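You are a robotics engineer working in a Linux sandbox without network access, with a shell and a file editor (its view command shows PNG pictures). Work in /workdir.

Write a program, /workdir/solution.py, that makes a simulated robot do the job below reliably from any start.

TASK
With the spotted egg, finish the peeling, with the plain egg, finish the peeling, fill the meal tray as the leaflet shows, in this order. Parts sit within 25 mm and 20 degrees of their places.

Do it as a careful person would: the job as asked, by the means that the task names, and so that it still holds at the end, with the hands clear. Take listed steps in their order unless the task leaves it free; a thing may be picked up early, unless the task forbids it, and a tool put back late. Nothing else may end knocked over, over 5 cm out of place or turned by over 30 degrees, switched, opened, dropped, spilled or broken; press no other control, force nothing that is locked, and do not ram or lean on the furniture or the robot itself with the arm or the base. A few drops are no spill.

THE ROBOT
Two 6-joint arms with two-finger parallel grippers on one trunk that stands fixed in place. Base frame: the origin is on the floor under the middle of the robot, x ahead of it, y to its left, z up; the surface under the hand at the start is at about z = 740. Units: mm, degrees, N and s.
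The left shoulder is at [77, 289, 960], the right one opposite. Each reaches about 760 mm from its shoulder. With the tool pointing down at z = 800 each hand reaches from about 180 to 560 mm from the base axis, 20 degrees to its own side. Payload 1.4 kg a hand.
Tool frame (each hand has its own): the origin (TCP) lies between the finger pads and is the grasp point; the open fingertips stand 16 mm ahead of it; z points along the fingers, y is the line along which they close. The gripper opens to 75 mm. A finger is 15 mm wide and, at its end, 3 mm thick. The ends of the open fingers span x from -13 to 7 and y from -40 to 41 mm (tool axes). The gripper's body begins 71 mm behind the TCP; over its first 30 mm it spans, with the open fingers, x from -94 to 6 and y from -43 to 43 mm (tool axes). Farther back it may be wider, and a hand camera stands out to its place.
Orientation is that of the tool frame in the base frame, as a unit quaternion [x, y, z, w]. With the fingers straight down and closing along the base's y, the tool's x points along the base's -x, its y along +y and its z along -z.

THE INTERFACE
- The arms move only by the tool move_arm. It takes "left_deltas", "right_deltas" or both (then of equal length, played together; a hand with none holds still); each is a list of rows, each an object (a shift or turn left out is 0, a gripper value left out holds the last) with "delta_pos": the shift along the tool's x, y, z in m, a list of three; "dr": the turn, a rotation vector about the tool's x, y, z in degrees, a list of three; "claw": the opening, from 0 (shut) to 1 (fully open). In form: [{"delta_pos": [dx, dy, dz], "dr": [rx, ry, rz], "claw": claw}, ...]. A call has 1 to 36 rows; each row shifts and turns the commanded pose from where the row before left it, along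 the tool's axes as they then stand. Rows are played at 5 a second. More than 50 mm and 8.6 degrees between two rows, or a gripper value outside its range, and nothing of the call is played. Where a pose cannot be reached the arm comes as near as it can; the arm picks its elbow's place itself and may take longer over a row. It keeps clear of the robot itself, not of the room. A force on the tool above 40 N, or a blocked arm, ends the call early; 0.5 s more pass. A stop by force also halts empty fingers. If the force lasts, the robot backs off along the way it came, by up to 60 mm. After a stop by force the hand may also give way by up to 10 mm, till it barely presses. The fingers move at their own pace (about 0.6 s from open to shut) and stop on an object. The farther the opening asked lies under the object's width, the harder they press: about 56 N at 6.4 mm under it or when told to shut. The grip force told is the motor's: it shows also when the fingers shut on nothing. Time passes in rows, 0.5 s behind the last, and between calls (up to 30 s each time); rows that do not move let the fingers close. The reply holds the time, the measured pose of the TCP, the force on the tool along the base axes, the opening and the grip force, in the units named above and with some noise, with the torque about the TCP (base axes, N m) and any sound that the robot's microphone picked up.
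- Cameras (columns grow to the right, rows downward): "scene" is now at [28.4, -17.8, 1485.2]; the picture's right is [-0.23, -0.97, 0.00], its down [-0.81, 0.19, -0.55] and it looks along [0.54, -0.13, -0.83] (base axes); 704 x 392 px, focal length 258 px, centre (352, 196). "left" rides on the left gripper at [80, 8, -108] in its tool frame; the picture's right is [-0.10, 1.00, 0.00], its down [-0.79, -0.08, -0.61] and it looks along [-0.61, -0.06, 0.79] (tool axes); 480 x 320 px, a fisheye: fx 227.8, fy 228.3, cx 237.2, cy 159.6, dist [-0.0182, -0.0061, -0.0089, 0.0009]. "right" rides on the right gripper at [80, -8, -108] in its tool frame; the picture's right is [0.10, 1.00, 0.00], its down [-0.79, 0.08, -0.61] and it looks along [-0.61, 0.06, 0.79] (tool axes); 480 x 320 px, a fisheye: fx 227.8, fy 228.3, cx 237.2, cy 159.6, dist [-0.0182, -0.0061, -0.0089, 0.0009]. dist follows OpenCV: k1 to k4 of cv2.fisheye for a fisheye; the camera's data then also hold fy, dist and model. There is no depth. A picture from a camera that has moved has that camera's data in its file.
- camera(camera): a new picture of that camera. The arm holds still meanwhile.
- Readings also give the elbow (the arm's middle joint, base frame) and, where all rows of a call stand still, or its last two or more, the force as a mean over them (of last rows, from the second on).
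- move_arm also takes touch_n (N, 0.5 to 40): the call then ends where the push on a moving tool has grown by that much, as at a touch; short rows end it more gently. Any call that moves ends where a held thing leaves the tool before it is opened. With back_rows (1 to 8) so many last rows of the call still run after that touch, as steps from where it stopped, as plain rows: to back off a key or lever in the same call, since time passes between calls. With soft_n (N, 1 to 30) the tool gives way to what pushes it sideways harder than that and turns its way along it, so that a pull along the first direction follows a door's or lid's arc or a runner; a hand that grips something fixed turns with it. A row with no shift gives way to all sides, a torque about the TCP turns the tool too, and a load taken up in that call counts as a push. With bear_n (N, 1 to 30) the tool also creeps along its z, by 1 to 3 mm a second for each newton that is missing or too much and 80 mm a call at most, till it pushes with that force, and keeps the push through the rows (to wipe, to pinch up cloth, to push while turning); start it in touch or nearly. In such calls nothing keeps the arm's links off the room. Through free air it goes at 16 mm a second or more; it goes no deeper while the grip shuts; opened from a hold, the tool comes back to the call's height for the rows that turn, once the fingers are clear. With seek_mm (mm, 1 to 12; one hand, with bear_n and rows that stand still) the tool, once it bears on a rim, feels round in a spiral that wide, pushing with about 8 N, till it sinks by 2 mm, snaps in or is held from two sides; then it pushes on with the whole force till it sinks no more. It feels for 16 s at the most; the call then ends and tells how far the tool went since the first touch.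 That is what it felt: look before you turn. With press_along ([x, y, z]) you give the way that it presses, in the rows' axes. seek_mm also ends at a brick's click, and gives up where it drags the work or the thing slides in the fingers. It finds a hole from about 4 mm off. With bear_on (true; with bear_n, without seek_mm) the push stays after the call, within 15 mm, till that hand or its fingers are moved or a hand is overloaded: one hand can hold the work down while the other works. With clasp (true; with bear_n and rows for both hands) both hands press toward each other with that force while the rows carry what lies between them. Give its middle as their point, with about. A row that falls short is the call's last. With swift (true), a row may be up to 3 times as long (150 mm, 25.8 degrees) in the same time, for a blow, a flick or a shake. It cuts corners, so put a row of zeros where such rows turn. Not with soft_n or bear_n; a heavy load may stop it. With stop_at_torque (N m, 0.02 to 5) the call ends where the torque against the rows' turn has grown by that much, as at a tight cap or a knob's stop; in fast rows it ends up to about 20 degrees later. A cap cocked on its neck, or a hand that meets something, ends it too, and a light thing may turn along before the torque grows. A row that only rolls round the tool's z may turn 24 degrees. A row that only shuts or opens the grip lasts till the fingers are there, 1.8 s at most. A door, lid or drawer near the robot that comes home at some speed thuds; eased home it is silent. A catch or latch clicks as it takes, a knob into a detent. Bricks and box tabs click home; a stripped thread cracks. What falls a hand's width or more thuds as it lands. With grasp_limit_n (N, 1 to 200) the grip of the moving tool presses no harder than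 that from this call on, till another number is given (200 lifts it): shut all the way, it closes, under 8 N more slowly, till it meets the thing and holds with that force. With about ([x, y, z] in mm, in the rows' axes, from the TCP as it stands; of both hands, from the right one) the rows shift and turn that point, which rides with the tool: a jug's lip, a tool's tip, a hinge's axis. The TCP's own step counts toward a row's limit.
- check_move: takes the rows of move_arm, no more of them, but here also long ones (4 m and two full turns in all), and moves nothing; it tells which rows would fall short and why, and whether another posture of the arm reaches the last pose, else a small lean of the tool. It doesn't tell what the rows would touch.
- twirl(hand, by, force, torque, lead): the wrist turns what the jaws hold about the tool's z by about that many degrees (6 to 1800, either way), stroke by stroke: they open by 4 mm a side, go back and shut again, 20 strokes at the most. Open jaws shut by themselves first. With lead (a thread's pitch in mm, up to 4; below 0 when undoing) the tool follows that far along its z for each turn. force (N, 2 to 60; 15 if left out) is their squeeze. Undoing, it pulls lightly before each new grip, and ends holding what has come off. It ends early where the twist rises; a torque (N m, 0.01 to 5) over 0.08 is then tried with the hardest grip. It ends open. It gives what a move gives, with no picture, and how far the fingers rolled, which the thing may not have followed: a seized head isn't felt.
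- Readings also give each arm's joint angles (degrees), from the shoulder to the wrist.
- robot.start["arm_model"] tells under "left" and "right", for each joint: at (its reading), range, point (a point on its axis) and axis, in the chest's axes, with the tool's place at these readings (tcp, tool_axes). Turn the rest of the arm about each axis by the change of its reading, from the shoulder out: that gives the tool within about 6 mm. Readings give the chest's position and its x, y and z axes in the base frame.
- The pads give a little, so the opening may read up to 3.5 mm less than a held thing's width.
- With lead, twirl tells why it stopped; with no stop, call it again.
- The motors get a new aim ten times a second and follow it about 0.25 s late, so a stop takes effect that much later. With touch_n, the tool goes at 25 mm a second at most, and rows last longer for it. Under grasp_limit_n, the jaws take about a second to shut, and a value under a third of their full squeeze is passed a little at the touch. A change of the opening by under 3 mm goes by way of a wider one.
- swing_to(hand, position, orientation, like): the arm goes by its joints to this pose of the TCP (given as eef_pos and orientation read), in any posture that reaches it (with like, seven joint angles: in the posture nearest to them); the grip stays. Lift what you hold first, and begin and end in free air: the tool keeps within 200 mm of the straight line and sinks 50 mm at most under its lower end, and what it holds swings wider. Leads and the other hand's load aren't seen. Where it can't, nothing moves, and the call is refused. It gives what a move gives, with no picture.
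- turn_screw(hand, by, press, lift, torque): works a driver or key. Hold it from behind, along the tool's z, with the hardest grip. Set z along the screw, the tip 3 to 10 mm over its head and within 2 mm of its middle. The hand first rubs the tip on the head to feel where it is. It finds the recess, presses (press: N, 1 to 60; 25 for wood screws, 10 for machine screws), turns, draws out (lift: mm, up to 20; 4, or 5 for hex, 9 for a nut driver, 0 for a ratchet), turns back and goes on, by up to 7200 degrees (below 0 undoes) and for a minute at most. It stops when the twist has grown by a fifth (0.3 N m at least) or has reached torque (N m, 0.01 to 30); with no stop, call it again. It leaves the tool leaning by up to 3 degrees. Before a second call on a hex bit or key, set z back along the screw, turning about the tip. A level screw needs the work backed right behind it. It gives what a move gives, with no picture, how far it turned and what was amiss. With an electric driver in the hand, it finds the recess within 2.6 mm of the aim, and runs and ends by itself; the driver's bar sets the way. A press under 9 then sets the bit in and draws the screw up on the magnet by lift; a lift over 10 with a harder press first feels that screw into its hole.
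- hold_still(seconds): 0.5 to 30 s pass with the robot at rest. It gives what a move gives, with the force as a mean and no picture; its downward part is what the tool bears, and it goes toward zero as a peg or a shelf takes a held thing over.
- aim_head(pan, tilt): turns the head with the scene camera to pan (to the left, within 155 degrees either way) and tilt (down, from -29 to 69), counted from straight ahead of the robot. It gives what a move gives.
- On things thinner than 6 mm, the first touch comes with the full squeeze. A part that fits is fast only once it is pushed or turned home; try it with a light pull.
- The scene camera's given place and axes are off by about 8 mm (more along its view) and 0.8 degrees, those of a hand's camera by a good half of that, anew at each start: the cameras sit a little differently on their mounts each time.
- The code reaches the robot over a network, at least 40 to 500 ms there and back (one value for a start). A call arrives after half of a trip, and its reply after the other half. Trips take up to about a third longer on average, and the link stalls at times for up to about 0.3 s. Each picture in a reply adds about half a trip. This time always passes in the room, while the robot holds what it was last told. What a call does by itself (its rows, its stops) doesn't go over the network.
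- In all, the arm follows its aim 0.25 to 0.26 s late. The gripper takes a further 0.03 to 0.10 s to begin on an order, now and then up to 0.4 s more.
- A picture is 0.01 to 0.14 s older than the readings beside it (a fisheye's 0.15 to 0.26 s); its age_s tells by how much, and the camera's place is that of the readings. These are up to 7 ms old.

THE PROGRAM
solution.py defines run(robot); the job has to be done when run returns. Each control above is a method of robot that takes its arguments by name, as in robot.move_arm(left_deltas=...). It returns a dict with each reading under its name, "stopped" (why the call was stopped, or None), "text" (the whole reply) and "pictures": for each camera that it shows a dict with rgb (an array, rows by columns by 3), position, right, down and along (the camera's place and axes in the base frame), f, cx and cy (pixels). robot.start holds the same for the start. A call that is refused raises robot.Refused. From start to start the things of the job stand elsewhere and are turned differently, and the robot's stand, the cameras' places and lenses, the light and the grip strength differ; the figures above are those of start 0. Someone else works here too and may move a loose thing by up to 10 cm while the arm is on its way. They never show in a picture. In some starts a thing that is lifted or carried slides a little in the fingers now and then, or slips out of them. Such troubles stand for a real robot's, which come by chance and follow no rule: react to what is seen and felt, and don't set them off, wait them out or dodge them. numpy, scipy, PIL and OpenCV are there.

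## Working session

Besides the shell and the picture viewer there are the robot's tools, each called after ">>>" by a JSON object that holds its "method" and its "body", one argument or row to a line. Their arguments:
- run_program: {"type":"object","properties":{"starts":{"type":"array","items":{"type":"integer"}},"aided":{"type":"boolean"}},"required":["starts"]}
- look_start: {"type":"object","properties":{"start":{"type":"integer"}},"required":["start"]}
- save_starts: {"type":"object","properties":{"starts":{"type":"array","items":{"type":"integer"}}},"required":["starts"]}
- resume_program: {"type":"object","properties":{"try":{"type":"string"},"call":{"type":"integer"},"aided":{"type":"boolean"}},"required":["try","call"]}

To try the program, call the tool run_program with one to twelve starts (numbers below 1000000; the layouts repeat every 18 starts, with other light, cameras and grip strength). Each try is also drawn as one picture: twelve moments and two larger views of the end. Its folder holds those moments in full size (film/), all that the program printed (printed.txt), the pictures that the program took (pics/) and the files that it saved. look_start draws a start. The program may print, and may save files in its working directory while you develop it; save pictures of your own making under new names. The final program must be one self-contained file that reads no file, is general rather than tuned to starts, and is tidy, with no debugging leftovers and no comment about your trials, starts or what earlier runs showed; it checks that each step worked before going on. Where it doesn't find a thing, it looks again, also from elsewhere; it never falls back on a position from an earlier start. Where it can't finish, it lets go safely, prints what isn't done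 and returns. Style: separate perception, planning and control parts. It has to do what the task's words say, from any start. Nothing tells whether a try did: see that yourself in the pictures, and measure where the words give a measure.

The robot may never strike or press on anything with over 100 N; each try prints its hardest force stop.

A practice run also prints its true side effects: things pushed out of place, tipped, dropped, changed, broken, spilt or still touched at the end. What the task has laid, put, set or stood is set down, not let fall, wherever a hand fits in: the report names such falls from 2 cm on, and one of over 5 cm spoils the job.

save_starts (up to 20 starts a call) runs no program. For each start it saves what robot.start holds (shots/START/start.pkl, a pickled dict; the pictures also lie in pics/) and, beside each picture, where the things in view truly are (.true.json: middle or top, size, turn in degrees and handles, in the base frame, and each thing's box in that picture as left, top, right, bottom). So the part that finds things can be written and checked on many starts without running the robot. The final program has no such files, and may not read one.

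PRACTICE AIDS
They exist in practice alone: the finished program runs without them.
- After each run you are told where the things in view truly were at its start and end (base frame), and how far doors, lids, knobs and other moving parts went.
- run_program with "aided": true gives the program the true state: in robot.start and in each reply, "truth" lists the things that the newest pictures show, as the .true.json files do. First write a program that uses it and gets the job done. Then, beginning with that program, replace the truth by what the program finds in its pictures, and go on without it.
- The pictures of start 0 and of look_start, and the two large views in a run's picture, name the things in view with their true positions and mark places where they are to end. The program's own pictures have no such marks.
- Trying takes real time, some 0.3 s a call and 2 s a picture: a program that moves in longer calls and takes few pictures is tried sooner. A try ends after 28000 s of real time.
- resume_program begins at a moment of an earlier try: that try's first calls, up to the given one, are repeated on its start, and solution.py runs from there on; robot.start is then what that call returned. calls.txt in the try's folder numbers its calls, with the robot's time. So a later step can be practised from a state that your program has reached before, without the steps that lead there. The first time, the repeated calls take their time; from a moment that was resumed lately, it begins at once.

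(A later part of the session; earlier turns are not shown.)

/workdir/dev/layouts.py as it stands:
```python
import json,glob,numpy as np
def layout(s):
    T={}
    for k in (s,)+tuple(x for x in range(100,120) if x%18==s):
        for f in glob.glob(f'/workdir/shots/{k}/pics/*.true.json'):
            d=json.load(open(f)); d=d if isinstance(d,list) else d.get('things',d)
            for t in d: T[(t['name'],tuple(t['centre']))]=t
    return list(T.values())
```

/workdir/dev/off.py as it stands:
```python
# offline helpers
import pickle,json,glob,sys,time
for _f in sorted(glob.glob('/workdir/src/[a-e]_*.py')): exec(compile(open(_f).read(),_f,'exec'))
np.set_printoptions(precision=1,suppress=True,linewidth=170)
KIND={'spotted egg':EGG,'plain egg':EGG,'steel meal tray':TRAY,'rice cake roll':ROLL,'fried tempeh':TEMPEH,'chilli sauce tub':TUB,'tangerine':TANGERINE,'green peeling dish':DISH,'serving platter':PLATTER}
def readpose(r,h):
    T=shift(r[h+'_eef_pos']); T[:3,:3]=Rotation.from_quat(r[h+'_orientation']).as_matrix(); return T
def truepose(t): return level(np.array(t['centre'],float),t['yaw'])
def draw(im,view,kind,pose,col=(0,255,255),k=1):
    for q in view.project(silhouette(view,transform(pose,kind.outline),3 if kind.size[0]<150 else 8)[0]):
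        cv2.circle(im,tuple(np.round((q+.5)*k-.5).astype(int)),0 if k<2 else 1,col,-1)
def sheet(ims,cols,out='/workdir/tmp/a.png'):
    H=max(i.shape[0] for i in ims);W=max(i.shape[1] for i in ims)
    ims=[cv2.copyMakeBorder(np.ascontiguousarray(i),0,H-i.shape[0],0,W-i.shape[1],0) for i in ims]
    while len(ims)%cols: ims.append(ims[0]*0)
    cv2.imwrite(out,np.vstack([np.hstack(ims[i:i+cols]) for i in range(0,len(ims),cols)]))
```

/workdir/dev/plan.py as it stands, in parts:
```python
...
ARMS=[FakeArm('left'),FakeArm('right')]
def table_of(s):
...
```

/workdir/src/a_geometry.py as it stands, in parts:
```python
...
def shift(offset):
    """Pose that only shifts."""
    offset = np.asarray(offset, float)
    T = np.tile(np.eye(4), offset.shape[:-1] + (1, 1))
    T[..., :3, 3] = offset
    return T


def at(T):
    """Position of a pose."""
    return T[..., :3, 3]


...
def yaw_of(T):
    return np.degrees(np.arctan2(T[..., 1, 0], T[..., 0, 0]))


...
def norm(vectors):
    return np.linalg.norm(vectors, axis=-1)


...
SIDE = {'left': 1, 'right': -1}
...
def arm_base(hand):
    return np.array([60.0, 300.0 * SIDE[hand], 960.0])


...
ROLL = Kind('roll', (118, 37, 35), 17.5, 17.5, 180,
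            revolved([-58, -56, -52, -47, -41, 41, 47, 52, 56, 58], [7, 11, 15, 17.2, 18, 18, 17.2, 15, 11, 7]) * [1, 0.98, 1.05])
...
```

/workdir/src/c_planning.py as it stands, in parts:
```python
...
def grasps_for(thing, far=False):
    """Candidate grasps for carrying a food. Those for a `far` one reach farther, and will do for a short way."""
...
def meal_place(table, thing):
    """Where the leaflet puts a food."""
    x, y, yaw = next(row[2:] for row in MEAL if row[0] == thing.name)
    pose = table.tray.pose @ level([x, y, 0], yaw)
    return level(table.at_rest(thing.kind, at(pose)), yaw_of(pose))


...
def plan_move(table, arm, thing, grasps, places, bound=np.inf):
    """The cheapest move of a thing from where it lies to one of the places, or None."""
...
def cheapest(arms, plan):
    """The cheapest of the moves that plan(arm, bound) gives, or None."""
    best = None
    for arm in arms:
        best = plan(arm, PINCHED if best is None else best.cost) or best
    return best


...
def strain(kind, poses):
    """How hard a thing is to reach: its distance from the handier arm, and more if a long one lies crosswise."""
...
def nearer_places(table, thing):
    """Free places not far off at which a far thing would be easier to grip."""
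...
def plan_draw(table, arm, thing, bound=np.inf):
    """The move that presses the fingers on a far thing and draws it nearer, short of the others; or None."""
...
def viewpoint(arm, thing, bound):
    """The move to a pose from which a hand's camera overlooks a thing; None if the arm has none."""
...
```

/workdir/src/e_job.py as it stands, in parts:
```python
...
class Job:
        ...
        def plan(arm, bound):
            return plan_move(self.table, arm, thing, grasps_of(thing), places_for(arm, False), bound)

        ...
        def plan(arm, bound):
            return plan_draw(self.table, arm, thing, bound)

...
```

```bash
cd /workdir && python dev/looks.py 029_start26 2 1.4 - 48 49 50 51 && sed -n '/^def inspect/,$p' src/b_perception.py
```

```text
def inspect(view, table, tool, doubt, wanted=(), held=None):
    """Update the things near the hand from a picture of its camera, searching widely for the wanted ones.
    Returns the things shown and the error found in the tool's height and tilt."""
    def near(things, limit):
        close = [thing for thing in things if thing.pose is not None and thing is not held
                 and (thing in wanted or gap_to(thing, at(tool)) < limit)]
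        return sorted(close, key=lambda thing: (thing not in wanted, gap_to(thing, at(tool))))

    shown, corrected, gauge = [], tool, None
    for thing in near(table.vessels, 110) + near(table.foods, 140):
        alone = without_neighbours(view, table, thing)
        if thing not in wanted and share_in_view(alone, thing) < (0.35 if thing.kind in HOLLOWS else 0.62):
            continue
        gauged = gauge is not None and gap_to(gauge, at(thing.pose)) < 45
        fit = find_close_up(alone, table, thing, (0.3, 0.3) if gauged else doubt, SEARCH_REACH if thing in wanted else 40)
        if fit is None or thing not in wanted and not is_telling(thing, fit, tool):
            continue
        if gauge is None or thing in wanted[:1] and not gauged:
            change = nudged(corrected, levelling_step(table, thing, fit.pose, corrected)) @ inverse(corrected)
            view, fit.pose, corrected, gauge = view.moved(change), change @ fit.pose, change @ corrected, thing
        note_pose(table, thing, steadied(view, thing, fit) if thing.kind is EGG else fit.pose)
        if thing.kind not in HOLLOWS:
            push_back_leaflet(table, thing)
        shown.append(thing)
    if all(egg in shown for egg in table.eggs):
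        tell_eggs_apart(view, table)
    if table.dish in shown:
        note_litter(view, table)
    return shown, step_between(tool, corrected)


def tell_eggs_apart(view, table):
    """Give the eggs, both in view, each other's pose if the plain one has the more spots."""
    spotted, plain = table.eggs
    if spottiness(view, plain.pose) > spottiness(view, spotted.pose) + 0.025:
        spotted.pose, plain.pose = plain.pose, spotted.pose


def colour_misfit(view, kind, pose):
    """How far the colour at a pose lies from that of the kind, for the kinds that are all orange."""
    typical = {EGG: -0.48, TEMPEH: -0.63, TANGERINE: -0.9}
    pixels = view.project(transform(pose, 0.5 * kind.outline))
    return abs(np.median(sample(view.blue, pixels)) - typical[kind]) if kind in typical else 0.0


def find_alike(view, table, things, ruled_out):
    """Rough poses for things of one colour anywhere on the table, as far as they can be seen."""
    middle, reach = WORK_AREA.mean(0), np.ptp(WORK_AREA, axis=0) / 2
    places, costs = [], {}
    for kind in dict.fromkeys(thing.kind for thing in things):
        for score, pose in search(view, kind, np.r_[middle, TABLE_Z + kind.half[2]], reach, table.leaflet, len(things) + 2):
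            position = view.on_plane(view.project(at(pose)), table.at_rest(kind, at(pose))[2])
            fit = fit_outline(view, kind, shift(position) @ attitude(pose), (8, 8, 0.1, 0.1, 0.1, 8), (4, 2.5, 2))
            if score + fit.agreeing < 0.9 or any(norm(position - other) < 36 for other in ruled_out):
                continue
            place = next((k for k, other in enumerate(places) if norm(other - position) < 36), len(places))
            if place == len(places):
                places.append(position)
            costs[kind, place] = (colour_misfit(view, kind, fit.pose) - score - 0.5 * fit.agreeing, fit.pose)
    matrix = np.full((len(things), len(places) + len(things)), 0.5)
    for row, thing in enumerate(things):
        expected = table.dish.pose if thing.pose is None and thing.kind is EGG else thing.pose
        for place, position in enumerate(places):
            strayed = 0.5 if expected is None else ramp(norm((position - at(expected))[:2]), 0, 200)
            matrix[row, place] = costs.get((thing.kind, place), [9])[0] + 0.8 * strayed
    return {things[row]: costs[things[row].kind, place][1]
            for row, place in zip(*linear_sum_assignment(matrix)) if place < len(places)}


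def survey(view, table, wanted, ruled_out=()):
    """Find the wanted things in a wide view of the table, though not at the positions ruled out,
    and return those that it shows. A pose known from close up is kept unless the thing has clearly moved."""
    if table.leaflet is None:
        table.leaflet = find_leaflet(view)
    shown = []
    for group in ([table.dish], [table.tray], [table.platter], *([food for food in table.foods if food.kind in kinds]
                  for kinds in ((ROLL,), (TUB,), (EGG, TEMPEH, TANGERINE)))):
        poses = find_alike(view, table, group, ruled_out) if set(group) & set(wanted) else {}
        for thing in (thing for thing in poses if thing in wanted):
            shown.append(thing)
            pose = tray_direction(view, poses[thing]) if thing.pose is None and thing.kind is TRAY else poses[thing]
            if thing.pose is None or norm((at(pose) - at(thing.pose))[:2]) > 35:
                note_pose(table, thing, turned_like(pose, thing.kind, thing.pose))
    return shown
```

View /workdir/tmp/a.png

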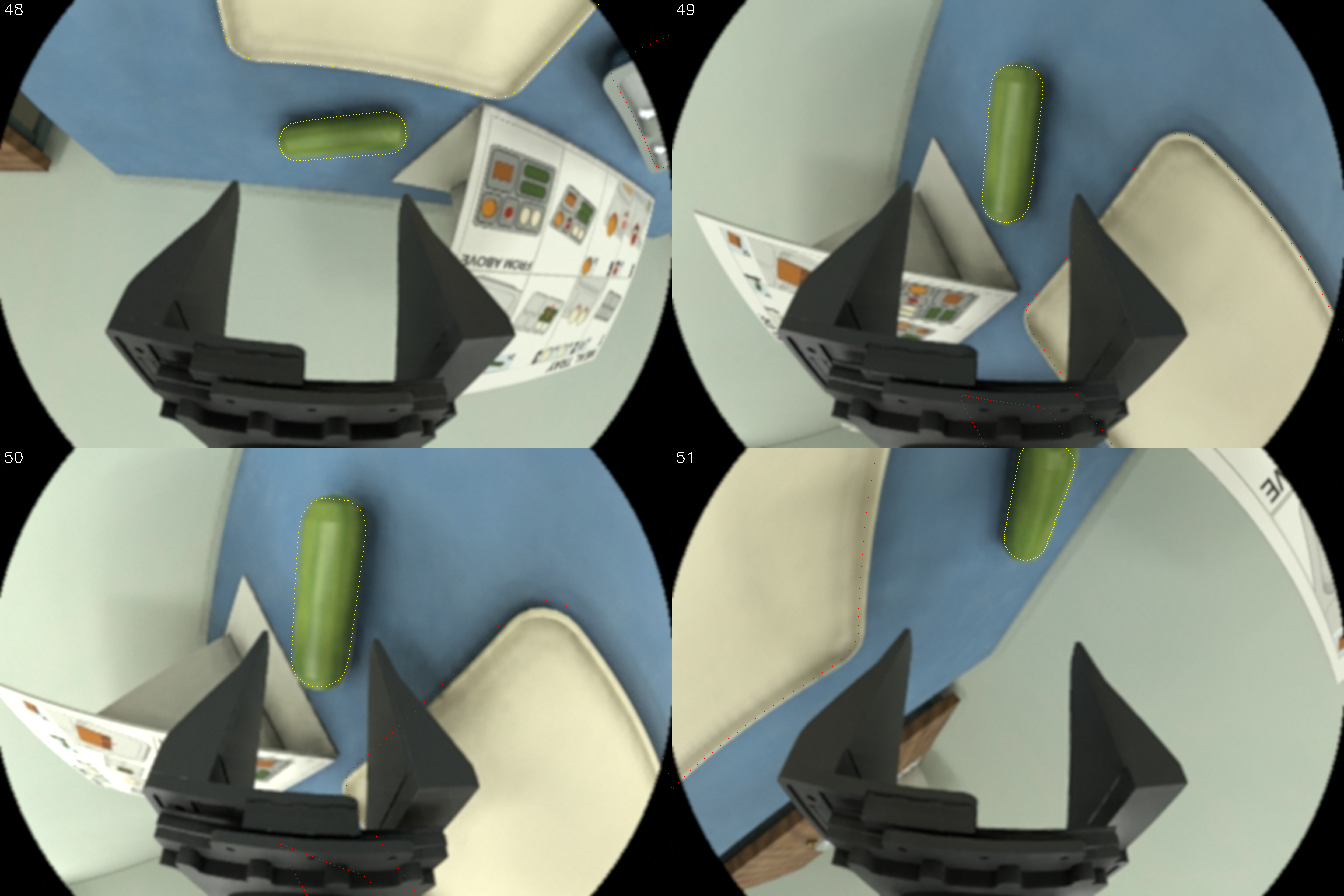

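```bash
cd /workdir && sed -n 338,352p runs/029_start26/calls.txt | cut -c1-260; cat dev/rollonly.py; cat dev/serveplan.py | head -50; cat dev/trace.py
```

```text
338 553.7 s move_arm
339 555.2 s move_arm
340 556.1 s move_arm
341 556.2 s camera
342 557.5 s move_arm
343 559.8 s move_arm
344 560.8 s move_arm
345 563.4 s move_arm
346 564.4 s move_arm
347 565.4 s move_arm
348 566.9 s move_arm
349 569.5 s move_arm
350 570.9 s move_arm
351 586.8 s move_arm
352 589.6 s move_arm
def _work(self):
    table = self.table
    self.find_all()
    view = self.examine(table.tray)
    table.tray.pose = tray_direction(view, table.tray.pose)
    nearer_roll_first(table)
    for food in table.foods[2:6]:
        if food.kind is ROLL or strain(food.kind, food.pose) > 620: self.serve(food)
Job.work = _work
# serveplan.py starts... : the filling of the tray, planned only
exec(open('/workdir/dev/plan.py').read())
def simulate(tb,foods,out):
    def transfer(f,places_for,tag,end=False):
        m=cheapest(ARMS,lambda a,b:plan_move(tb,a,f,grasps_for(f,end),places_for(a),b))
        if m:
            off=(inverse(f.pose)@m.grasp.tool)[0,3]; note_pose(tb,f,m.place@inverse(m.grasp.tool)@f.pose); out.append('%s%s%.0f%s'%(tag,m.arm.hand[0],m.cost,'@%d%s'%(off,'S'*int(is_scoop(m.grasp.tool))) if end else ''))
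        if m and tag: out[-1]+=str(np.r_[at(f.pose)[:2],yaw_of(f.pose)].round().astype(int).tolist())
        return m
    nearer_roll_first(tb)
    for f in foods:
        out.append('|'+f.name[:4])
        for _ in range(12):
            if transfer(f,lambda a:places_near(tb,f,meal_place(tb,f),a.hand),''): break
            relay=relay_places(tb,ARMS,f,meal_place(tb,f))
            if relay is None: out.append('NORELAY'); break
            if transfer(f,lambda a:relay,'R') or transfer(f,lambda a:nearer_places(tb,f),'N',True): continue
            m=cheapest(ARMS,lambda a,b:plan_draw(tb,a,f,b))
            if m is None: out.append('STUCK'); break
            st=at(m.place)-at(m.grasp.tool); c=hand_points(HAND[HAND[:,2]>-20],m.grasp.tool,0.); c=c[f.distance(c).argmin()]; off=transform(inverse(f.pose),c[None])[0,0]*(f.kind.period==180)
            f.pose=shift(st*.5)@f.pose; out.append('D%s%.0f(%d@%d)'%(m.arm.hand[0],m.cost,norm(st),off))
        else: out.append('ENDLESS')
if sys.argv[0].endswith('serveplan.py'):
  for s in map(int,sys.argv[1:]):
    tb=table_of(s); out=[]; t=time.process_time(); simulate(tb,tb.foods,out); print(s,*out,'cpu%.0f'%(time.process_time()-t),flush=True)


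# ---- development trace
import time as _time, pickle as _pickle, traceback as _tb
np.set_printoptions(precision=1, suppress=True, linewidth=200)
_LOG = open('trace.txt', 'w', buffering=1); _LOOKS = []; _S = {'t': 0, 'truth': None, 'pics': 0, 'calls': 0}
_KIND = {'spotted egg':EGG,'plain egg':EGG,'steel meal tray':TRAY,'rice cake roll':ROLL,'fried tempeh':TEMPEH,'chilli sauce tub':TUB,'tangerine':TANGERINE,'green peeling dish':DISH,'serving platter':PLATTER}
def _log(*a): print('%3d t%.0f' % (_S['calls'], _S['t']), *a, file=_LOG)
def _ang(h, T):
    z, x, y = Rotation.from_matrix((T @ turn(Y, 180))[:3, :3]).as_euler('ZXY', degrees=True)
    return '%s%s(r%d c%d l%d t%d)' % (h[0], np.round(at(T)).astype(int).tolist(), norm((at(T) - arm_base(h))[:2]), wrap(z - azimuth(h, at(T))), -y, x)
class _Robot:
    def __init__(s, r): s.r = r; s.start = r.start; s.Refused = r.Refused
    def __getattr__(s, n):
        def call(**k):
            _S['calls'] += 1
            r = getattr(s.r, n)(**k); _S['t'] = r.get('t', _S['t'])
            if n == 'camera': _S['truth'] = r.get('truth'); _S['pics'] += 1; _S['picture'] = r['pictures'][k['camera']]
            x = [l for l in r['text'].split('\n') if not l.startswith(('t:', 'left_', 'right_', 'chest', 'head pan', 'left joints', 'right joints', 'stops so far'))]
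            if x and n == 'move_arm': _log('   >>', x)
            return r
        return call
def _wrap(cls, name, after):
    f = getattr(cls, name) if cls else globals()[name]
    def g(*a, **k):
        t = _time.process_time(); r = f(*a, **k); after(r, _time.process_time() - t, *a, **k); return r
    setattr(cls, name, g) if cls else globals().__setitem__(name, g)
def _err(th):
    c = [t for t in _S['truth'] or [] if _KIND.get(t['name']) is th.kind and (th.kind is not EGG or t['name'] == th.name)]
    if not c: return '%s%s' % (th.name[:4], np.round(at(th.pose)[:2]).astype(int).tolist())
    t = min(c, key=lambda t: norm(np.subtract(t['centre'], at(th.pose))))
    return '%s(%.0f,%.0f,%.0f;%.0f)' % (th.name[:4], *(at(th.pose) - t['centre']), wrap(yaw_of(th.pose) - t['yaw'], th.kind.period) if th.kind.period else 0) + ('~%.0f' % (np.degrees(np.arccos(np.clip(th.pose[2, :3] @ [0, -.375, .927], -1, 1))) - t['tilt']) if th.kind is EGG else '')
_look0 = Job.look; _insp0 = inspect; _alook0 = Arm.look; _take0 = Arm._take
def _take(s, r): s.reply = r; _take0(s, r)
Arm._take = _take
_cor0 = Arm.correct
def _cor(s, *a): _S['bias'] = s.bias(s.reading); _cor0(s, *a)
Arm.correct = _cor
def inspect(view, *a):
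    r = _insp0(view, *a); _S['seen'] = (view, r[0]); return r
def _look(s, arm, *wanted):
    before = {t.name: t.pose for t in s.table.things}; hold = s.hold; t = _time.process_time(); cal = bool(arm.gaugings); _S['seen'] = None
    try: return _look0(s, arm, *wanted)
    finally:
      if _S['seen']:
        view, shown = _S['seen']; bias = _S['bias']; view = view.moved(arm.pose @ inverse(nudged(arm.reading, bias)))
        _LOOKS.append(dict(picture={k: v for k, v in _S['picture'].items() if k != 'rgb'}, jpg=cv2.imencode('.png', view.rgb[..., ::-1])[1], hand=arm.hand, reading=arm.reading, opening=arm.opening, bias0=bias, bias=arm.bias(arm.reading), cam=view.pose,
            before=before, after={t.name: t.pose for t in s.table.things}, shown=[t.name for t in shown], wanted=[t.name for t in wanted], held=s.held and s.held.name, hold0=hold, hold=s.hold, truth=_S['truth'], leaflet=s.table.leaflet, calibrated=cal, tint=view.tint, litter=s.table.litter.astype(np.uint8)))
        _log('look#%d' % (len(_LOOKS) - 1), _ang(arm.hand, arm.pose), 'bias', arm.bias(arm.reading)[2:5], 'by', (arm.bias(arm.reading) - bias)[2:5], *map(_err, shown), *['MISSING ' + w.name for w in wanted if w not in shown],
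             *(['held', _err(s.held), 'same' if s.hold is hold else step_between(hold, s.hold)] if s.held else []), 'cpu%.1f' % (_time.process_time() - t))
Job.look = _look
_wrap(None, 'cheapest', lambda r, t, *a: _log('plan cpu%.1f' % t, r and r.grasp and '%.1f %s -> %s gap%.0f' % (r.cost, _ang(r.arm.hand, r.grasp.tool), _ang(r.arm.hand, r.place), r.grasp.gap)))
_wrap(None, 'survey', lambda r, t, v, tb, *w: _log('survey cpu%.1f' % t, *map(_err, r), 'leaflet', tb.leaflet is not None and np.r_[at(tb.leaflet)[:2], yaw_of(tb.leaflet)]))
_wrap(None, 'litter_at', lambda r, t, tb, p, rad: rad == 36 and _log('area', r))
_wrap(Arm, 'grip', lambda r, t, s, f: _log('grip', f, _ang(s.hand, s.pose), 'opening', s.opening, 'force', s.reply[s.hand + '_grasp_force']))
_wrap(Arm, 'stroke_down', lambda r, t, s, *a: _log('pressed %.1f' % r, _ang(s.hand, s.pose), 'opening', s.opening))
_sc0 = Arm.scour
def _sc(s, p, *a):
    go = s.go; got = []
    def g(*a): go(*a); d = at(s.pose) - at(p); y = unit(p[:3, 1] * [1, 1, 0]); got.append('%.0f/%.0f/%.0f(%.1f)' % (dot(d, y), dot(d, np.cross(Z, y)), d[2], s.opening))
    s.go = g
    try: _sc0(s, p, *a)
    finally: del s.go; _log('scoured', _ang(s.hand, s.pose), *got)
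Arm.scour = _sc
_dr0 = Arm.draw
def _dr(s, p, *a):
    go = s.go; got = []
    def g(*a): go(*a); got.append(str(at(s.pose) - at(p)))
    s.go = g
    try: _dr0(s, p, *a)
    finally: del s.go; _log('drew', at(a[0]) - at(p), *got[-3:-1])
Arm.draw = _dr
_wrap(Arm, 'come_down', lambda r, t, s, g: _log('down', _ang(s.hand, s.pose), 'miss', step_between(g, s.pose)))
for _n in ('rub_flanks', 'scour_egg'): _wrap(Job, _n, lambda r, t, s, e, *w: _log('RUB', e.name, np.array(list(w[-1].values())), 'up', e.pose[2, :3] * 10))
_wrap(Job, 'let_go', lambda r, t, s, a, o: _log('let go %.1f' % o))
_wrap(Job, 'serve', lambda r, t, s, f, *a: _log('SERVED', f.name, f.pose is not None and step_between(meal_place(s.table, f), levelled(f.pose))[[0, 1, 5]]))
_wrap(Job, 'peel', lambda r, t, s, e: _log('PEELED', e.name, r))
_wrap(Job, 'draw_nearer', lambda r, t, s, e: _log('DRAWN', e.name, r, at(e.pose), yaw_of(e.pose)))
_wrap(None, 'relay_places', lambda r, t, *a: _log('relay cpu%.1f' % t, r and len(r.cost)))
_rec0 = Job.recover
def _rec(s):
    _log('SETBACK', s.setback); _S['n'] = _S.get('n', 0) + 1
    if _S['n'] > 14: raise RuntimeError('too many setbacks')
    return _rec0(s)
Job.recover = _rec
_run0 = run
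def run(robot):
    try: _run0(_Robot(robot))
    except Exception: _log(_tb.format_exc()); print(_tb.format_exc()[-500:])
    finally: _log('end pics', _S['pics'], 'cpu %.0f' % _time.process_time()); _pickle.dump(_LOOKS, open('looks.pkl', 'wb'))
```

```bash
cd /workdir && cat dev/plan.py; cat > tmp/t1.py <<'EOF'
exec(open('/workdir/dev/plan.py').read())
tb=table_of(8)
rolls=[f for f in tb.foods if f.kind is ROLL]
r=max(rolls,key=lambda f:at(f.pose)[0]); print(at(r.pose),yaw_of(r.pose))
for o in rolls:
    if o is not r: o.pose=meal_place(tb,o)
p0=r.pose
for dx in (0,10,20,30,40,50,60,80):
    r.pose=shift([dx,0,0])@p0
    a=cheapest(ARMS,lambda a,b:plan_move(tb,a,r,grasps_for(r,True),nearer_places(tb,r),b))
    m=cheapest(ARMS,lambda a,b:plan_draw(tb,a,r,b))
    v=cheapest(ARMS,lambda a,b:viewpoint(a,r,b))
    print(dx,'grasp',a and round(a.cost,1),'draw',m and round(m.cost,1),'view',v and round(v.cost,1))
EOF
python tmp/t1.py
```

```text
exec(open('/workdir/dev/off.py').read()); exec(open('/workdir/dev/layouts.py').read())
class FakeArm:
    def __init__(s,h): s.hand=h; s.shunned=[]; s.pose=level([260,470*SIDE[h],980],0)@tool_attitude(90+35*SIDE[h])
    def reach_margin(s,T,*c): return np.min([reach_margin(s.hand,P) for P in (T,*(f(T) for f in c))],0)
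ARMS=[FakeArm('left'),FakeArm('right')]
def table_of(s):
    tb=Table(); L=layout(s); used=[]
    for th in [tb.dish,tb.tray,tb.platter]+tb.foods:
        if th.kind is EGG:
            th.pose=level(at(tb.dish.pose)+([0,40,10] if 'spot' in th.name else [-5,-42,10]),-16 if 'spot' in th.name else 9)@turn(X,-22); continue
        t=next(t for t in L if KIND.get(t['name']) is th.kind and all(norm(np.subtract(t['centre'],u))>10 for u in used)); used.append(t['centre'])
        th.pose=truepose(t)
    tb.leaflet=find_leaflet(View(*(lambda p:(p,camera_pose(p)))(pickle.load(open(f'/workdir/shots/{s}/start.pkl','rb'))['pictures']['scene'])))
    if s in(4,14): tb.leaflet=level([780,50,740.],0)
    for f in tb.foods*2: push_back_leaflet(tb,f)
    return tb
def ang(h,T):
    z,x,y=Rotation.from_matrix((T@turn(Y,180))[:3,:3]).as_euler('ZXY',degrees=True)
    return '(r%d c%d l%d t%d)'%(norm((at(T)-arm_base(h))[:2]),wrap(z-azimuth(h,at(T))),-y,x)
[ 797. -292.  758.] 115.0
0 grasp None draw 10.3 view 6.2
10 grasp None draw 13.2 view 6.8
20 grasp None draw None view 8.2
30 grasp None draw None view 8.2
40 grasp None draw None view 8.9
50 grasp None draw None view 10.9
60 grasp None draw None view None
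80 grasp None draw None view None
```

```bash
cd /workdir && grep -H "DRAWN" runs/02[1-9]*/trace.txt | sed 's/runs.//; s/.trace.txt//' | cut -c1-110 | awk '{print}' | head -90; cat > tmp/t2.py <<'EOF'
exec(open('/workdir/dev/plan.py').read())
for s in range(18):
    tb=table_of(s)
    print(s,[(f.name[:6],int(min(norm((at(f.pose)-arm_base(h))[:2]) for h in SIDE)),int(strain(f.kind,f.pose))) for f in tb.foods if strain(f.kind,f.pose)>620])
EOF
python tmp/t2.py
```

```text
021_start13: 28 t58 DRAWN True second roll [-34.9  -4.4   1.9] [([768.0, -307.0, 758.0], 138.0, 0), ([538.0, -
021_start14: 21 t49 DRAWN True second roll [-8.3  8.3  0.4] [([791.0, -374.0, 758.0], -161.0, 0), ([602.0, -37
021_start17: 27 t63 DRAWN True second roll [-36.8 -13.9   2.8] [([514.0, -480.0, 758.0], -177.0, 0), ([679.0, 
021_start8: 14 t29 DRAWN True second roll [-47.3   2.7  -3.8] [([764.0, -292.0, 758.0], 115.0, 0), ([602.0, -2
023_start0:597 t948 DRAWN first roll True [ 646.6 -421.5  761.5] 88.08971614743737
023_start0:607 t966 DRAWN first roll True [ 643.6 -390.8  761.5] 87.79021296603064
023_start0:607 t966 DRAWN first roll False [ 643.6 -390.8  761.5] 87.79021296603064
023_start0:613 t981 DRAWN first roll False [ 643.6 -390.8  761.5] 87.79021296603064
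023_start0:618 t992 DRAWN first roll False [ 643.6 -390.8  761.5] 87.79021296603064
023_start0:623 t1002 DRAWN first roll False [ 643.6 -390.8  761.5] 87.79021296603064
023_start0:628 t1012 DRAWN first roll False [ 643.6 -390.8  761.5] 87.79021296603064
023_start0:633 t1022 DRAWN first roll False [ 643.6 -390.8  761.5] 87.79021296603064
023_start0:638 t1033 DRAWN first roll False [ 643.6 -390.8  761.5] 87.79021296603064
023_start0:643 t1043 DRAWN first roll False [ 643.6 -390.8  761.5] 87.79021296603064
023_start0:648 t1055 DRAWN first roll False [ 643.6 -390.8  761.5] 87.79021296603064
023_start0:653 t1066 DRAWN first roll False [ 643.6 -390.8  761.5] 87.79021296603064
023_start0:658 t1078 DRAWN first roll False [ 643.6 -390.8  761.5] 87.79021296603064
023_start0:663 t1089 DRAWN first roll False [ 643.6 -390.8  761.5] 87.79021296603064
023_start0:668 t1101 DRAWN first roll False [ 643.6 -390.8  761.5] 87.79021296603064
023_start0:673 t1113 DRAWN first roll False [ 643.6 -390.8  761.5] 87.79021296603064
023_start0:687 t1149 DRAWN second roll True [ 574.7 -412.5  761.5] 87.53259151587612
023_start0:1177 t2125 DRAWN tempeh False [ 544.5 -359.1  753.5] 90.1584744002494
023_start0:1182 t2134 DRAWN tempeh False [ 544.5 -359.1  753.5] 90.1584744002494
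023_start0:1187 t2143 DRAWN tempeh False [ 544.5 -359.1  753.5] 90.1584744002494
023_start0:1192 t2152 DRAWN tempeh False [ 544.5 -359.1  753.5] 90.1584744002494
023_start0:1197 t2161 DRAWN tempeh False [ 544.5 -359.1  753.5] 90.1584744002494
023_start0:1202 t2170 DRAWN tempeh False [ 544.5 -359.1  753.5] 90.1584744002494
023_start0:1207 t2180 DRAWN tempeh False [ 544.5 -359.1  753.5] 90.1584744002494
023_start0:1212 t2189 DRAWN tempeh False [ 544.5 -359.1  753.5] 90.1584744002494
023_start0:1217 t2199 DRAWN tempeh False [ 544.5 -359.1  753.5] 90.1584744002494
023_start0:1222 t2208 DRAWN tempeh False [ 544.5 -359.1  753.5] 90.1584744002494
023_start0:1227 t2218 DRAWN tempeh False [ 544.5 -359.1  753.5] 90.1584744002494
023_start0:1232 t2228 DRAWN tempeh False [ 544.5 -359.1  753.5] 90.1584744002494
023_start0:1237 t2237 DRAWN tempeh False [ 544.5 -359.1  753.5] 90.1584744002494
023_start0:1242 t2246 DRAWN tempeh False [ 544.5 -359.1  753.5] 90.1584744002494
023_start0:1247 t2256 DRAWN tempeh False [ 544.5 -359.1  753.5] 90.1584744002494
023_start0:1252 t2265 DRAWN tempeh False [ 544.5 -359.1  753.5] 90.1584744002494
023_start0:1927 t3778 DRAWN tempeh False [ 540.  -357.8  753.5] 88.42406755669792
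023_start0:1932 t3786 DRAWN tempeh False [ 540.  -357.8  753.5] 88.42406755669792
023_start0:1937 t3794 DRAWN tempeh False [ 540.  -357.8  753.5] 88.42406755669792
023_start0:1942 t3802 DRAWN tempeh False [ 540.  -357.8  753.5] 88.42406755669792
023_start0:1947 t3810 DRAWN tempeh False [ 540.  -357.8  753.5] 88.42406755669792
023_start0:1952 t3818 DRAWN tempeh False [ 540.  -357.8  753.5] 88.42406755669792
023_start0:1957 t3826 DRAWN tempeh False [ 540.  -357.8  753.5] 88.42406755669792
023_start0:1962 t3834 DRAWN tempeh False [ 540.  -357.8  753.5] 88.42406755669792
023_start0:1967 t3844 DRAWN tempeh False [ 540.  -357.8  753.5] 88.42406755669792
023_start0:1972 t3853 DRAWN tempeh False [ 540.  -357.8  753.5] 88.42406755669792
023_start0:1977 t3862 DRAWN tempeh False [ 540.  -357.8  753.5] 88.42406755669792
023_start0:1982 t3871 DRAWN tempeh False [ 540.  -357.8  753.5] 88.42406755669792
023_start0:1987 t3881 DRAWN tempeh False [ 540.  -357.8  753.5] 88.42406755669792
023_start0:1992 t3890 DRAWN tempeh False [ 540.  -357.8  753.5] 88.42406755669792
023_start0:1997 t3900 DRAWN tempeh False [ 540.  -357.8  753.5] 88.42406755669792
023_start0:2002 t3910 DRAWN tempeh False [ 540.  -357.8  753.5] 88.42406755669792
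023_start13:391 t729 DRAWN second roll True [ 774.7 -308.5  757.5] 137.44369915224576
023_start13:401 t759 DRAWN second roll True [ 750.1 -327.5  757.5] 131.9504673921699
023_start13:413 t790 DRAWN second roll True [ 731.4 -334.7  757.5] 103.1510669443679
023_start13:423 t822 DRAWN second roll True [ 712.2 -330.5  757.5] 81.55686999504825
023_start13:433 t852 DRAWN second roll True [ 698.3 -327.8  761.5] 80.01988700233454
023_start13:445 t885 DRAWN second roll True [ 688.1 -327.8  761.5] 79.0285305803644
023_start13:457 t916 DRAWN second roll True [ 681.7 -325.6  761.5] 78.80082339158098
023_start13:468 t947 DRAWN second roll True [ 673.4 -326.7  761.5] 78.62034003676656
023_start13:500 t1038 DRAWN second roll True [ 639.3 -320.1  761.5] 76.4392849755537
023_start13:516 t1108 DRAWN second roll True [ 621.5 -321.3  757.5] 75.7051334552737
023_start13:532 t1156 DRAWN second roll True [ 603.8 -322.4  757.5] 74.33345884002959
023_start13:548 t1205 DRAWN second roll True [ 593.7 -318.8  757.5] 73.82883520845331
023_start13:582 t1267 DRAWN tub True [676.5  26.9 754.5] 1.4247252683767752e-05
023_start13:594 t1288 DRAWN tub True [661.9  16.7 754.5] 4.0882656417216426e-05
023_start13:603 t1306 DRAWN tub True [651.1  -5.1 754.5] 3.4012317801423424e-06
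023_start13:613 t1323 DRAWN tub True [648.1 -27.7 754.5] -6.5398907393215035e-06
023_start13:905 t2381 DRAWN second roll True [ 580.6 -323.2  757.5] 73.744141224954
023_start13:921 t2432 DRAWN second roll True [ 555.2 -320.8  761.5] 72.200826655321
023_start13:944 t2522 DRAWN second roll True [ 542.8 -329.5  757.5] 68.6398378573612
023_start8:332 t545 DRAWN second roll True [ 770.6 -293.9  757.5] 112.62144713677908
023_start8:343 t565 DRAWN second roll True [ 744.9 -290.3  757.5] 98.53036755959542
023_start8:353 t583 DRAWN second roll True [ 731.5 -290.6  757.5] 87.82462915582592
023_start8:365 t605 DRAWN second roll True [ 718.5 -286.8  757.5] 87.08320806450807
023_start8:377 t626 DRAWN second roll True [ 711.4 -287.2  757.5] 86.13301536701069
023_start8:389 t649 DRAWN second roll True [ 702.5 -288.8  757.5] 85.30484612121741
023_start8:399 t669 DRAWN second roll True [ 691.  -287.5  757.5] 84.74782007860425
023_start8:409 t687 DRAWN second roll True [ 679.8 -291.5  761.5] 84.32875889044502
023_start8:426 t723 DRAWN second roll True [ 661.4 -288.8  757.5] 85.16107813857325
023_start8:436 t742 DRAWN second roll True [ 649.3 -288.9  761.5] 84.97368234004661
023_start8:454 t774 DRAWN second roll True [ 634.4 -291.6  761.5] 86.68044499437633
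023_start8:471 t815 DRAWN second roll True [ 617.3 -294.2  761.5] 85.67631401497692
023_start8:722 t1470 DRAWN second roll True [ 607.4 -299.7  757.5] 82.22820007520878
023_start8:740 t1501 DRAWN second roll True [ 582.8 -303.3  761.5] 83.29793900220271
023_start8:755 t1531 DRAWN second roll True [ 566.  -299.9  757.5] 82.01442586841154
023_start8:773 t1569 DRAWN second roll True [ 543.6 -296.   757.5] 83.07179486124848
023_start8:791 t1612 DRAWN second roll True [ 517.7 -305.1  761.5] 82.34217471123065
024_start0:107 t198 DRAWN second roll True [ 648.6 -418.8  761.5] 87.59232702910815
0 [('first ', 632, 750), ('second', 565, 682)]
1 [('second', 639, 644), ('tempeh', 526, 646)]
2 [('first ', 589, 693), ('tub', 689, 689)]
3 [('first ', 614, 733), ('second', 514, 629)]
4 [('first ', 610, 730)]
5 [('first ', 610, 730), ('second', 542, 662)]
6 [('first ', 639, 756)]
7 [('first ', 670, 745)]
8 [('first ', 737, 836), ('second', 542, 662)]
9 [('second', 618, 660), ('tub', 664, 664)]
10 [('first ', 559, 679), ('tempeh', 618, 723)]
11 [('first ', 622, 742), ('second', 554, 674)]
12 [('second', 594, 713)]
13 [('first ', 740, 792), ('tub', 694, 694)]
14 [('first ', 547, 664), ('second', 750, 773)]
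15 [('first ', 628, 745), ('second', 550, 670)]
16 [('first ', 614, 732), ('tub', 636, 636)]
17 [('second', 697, 788)]
```

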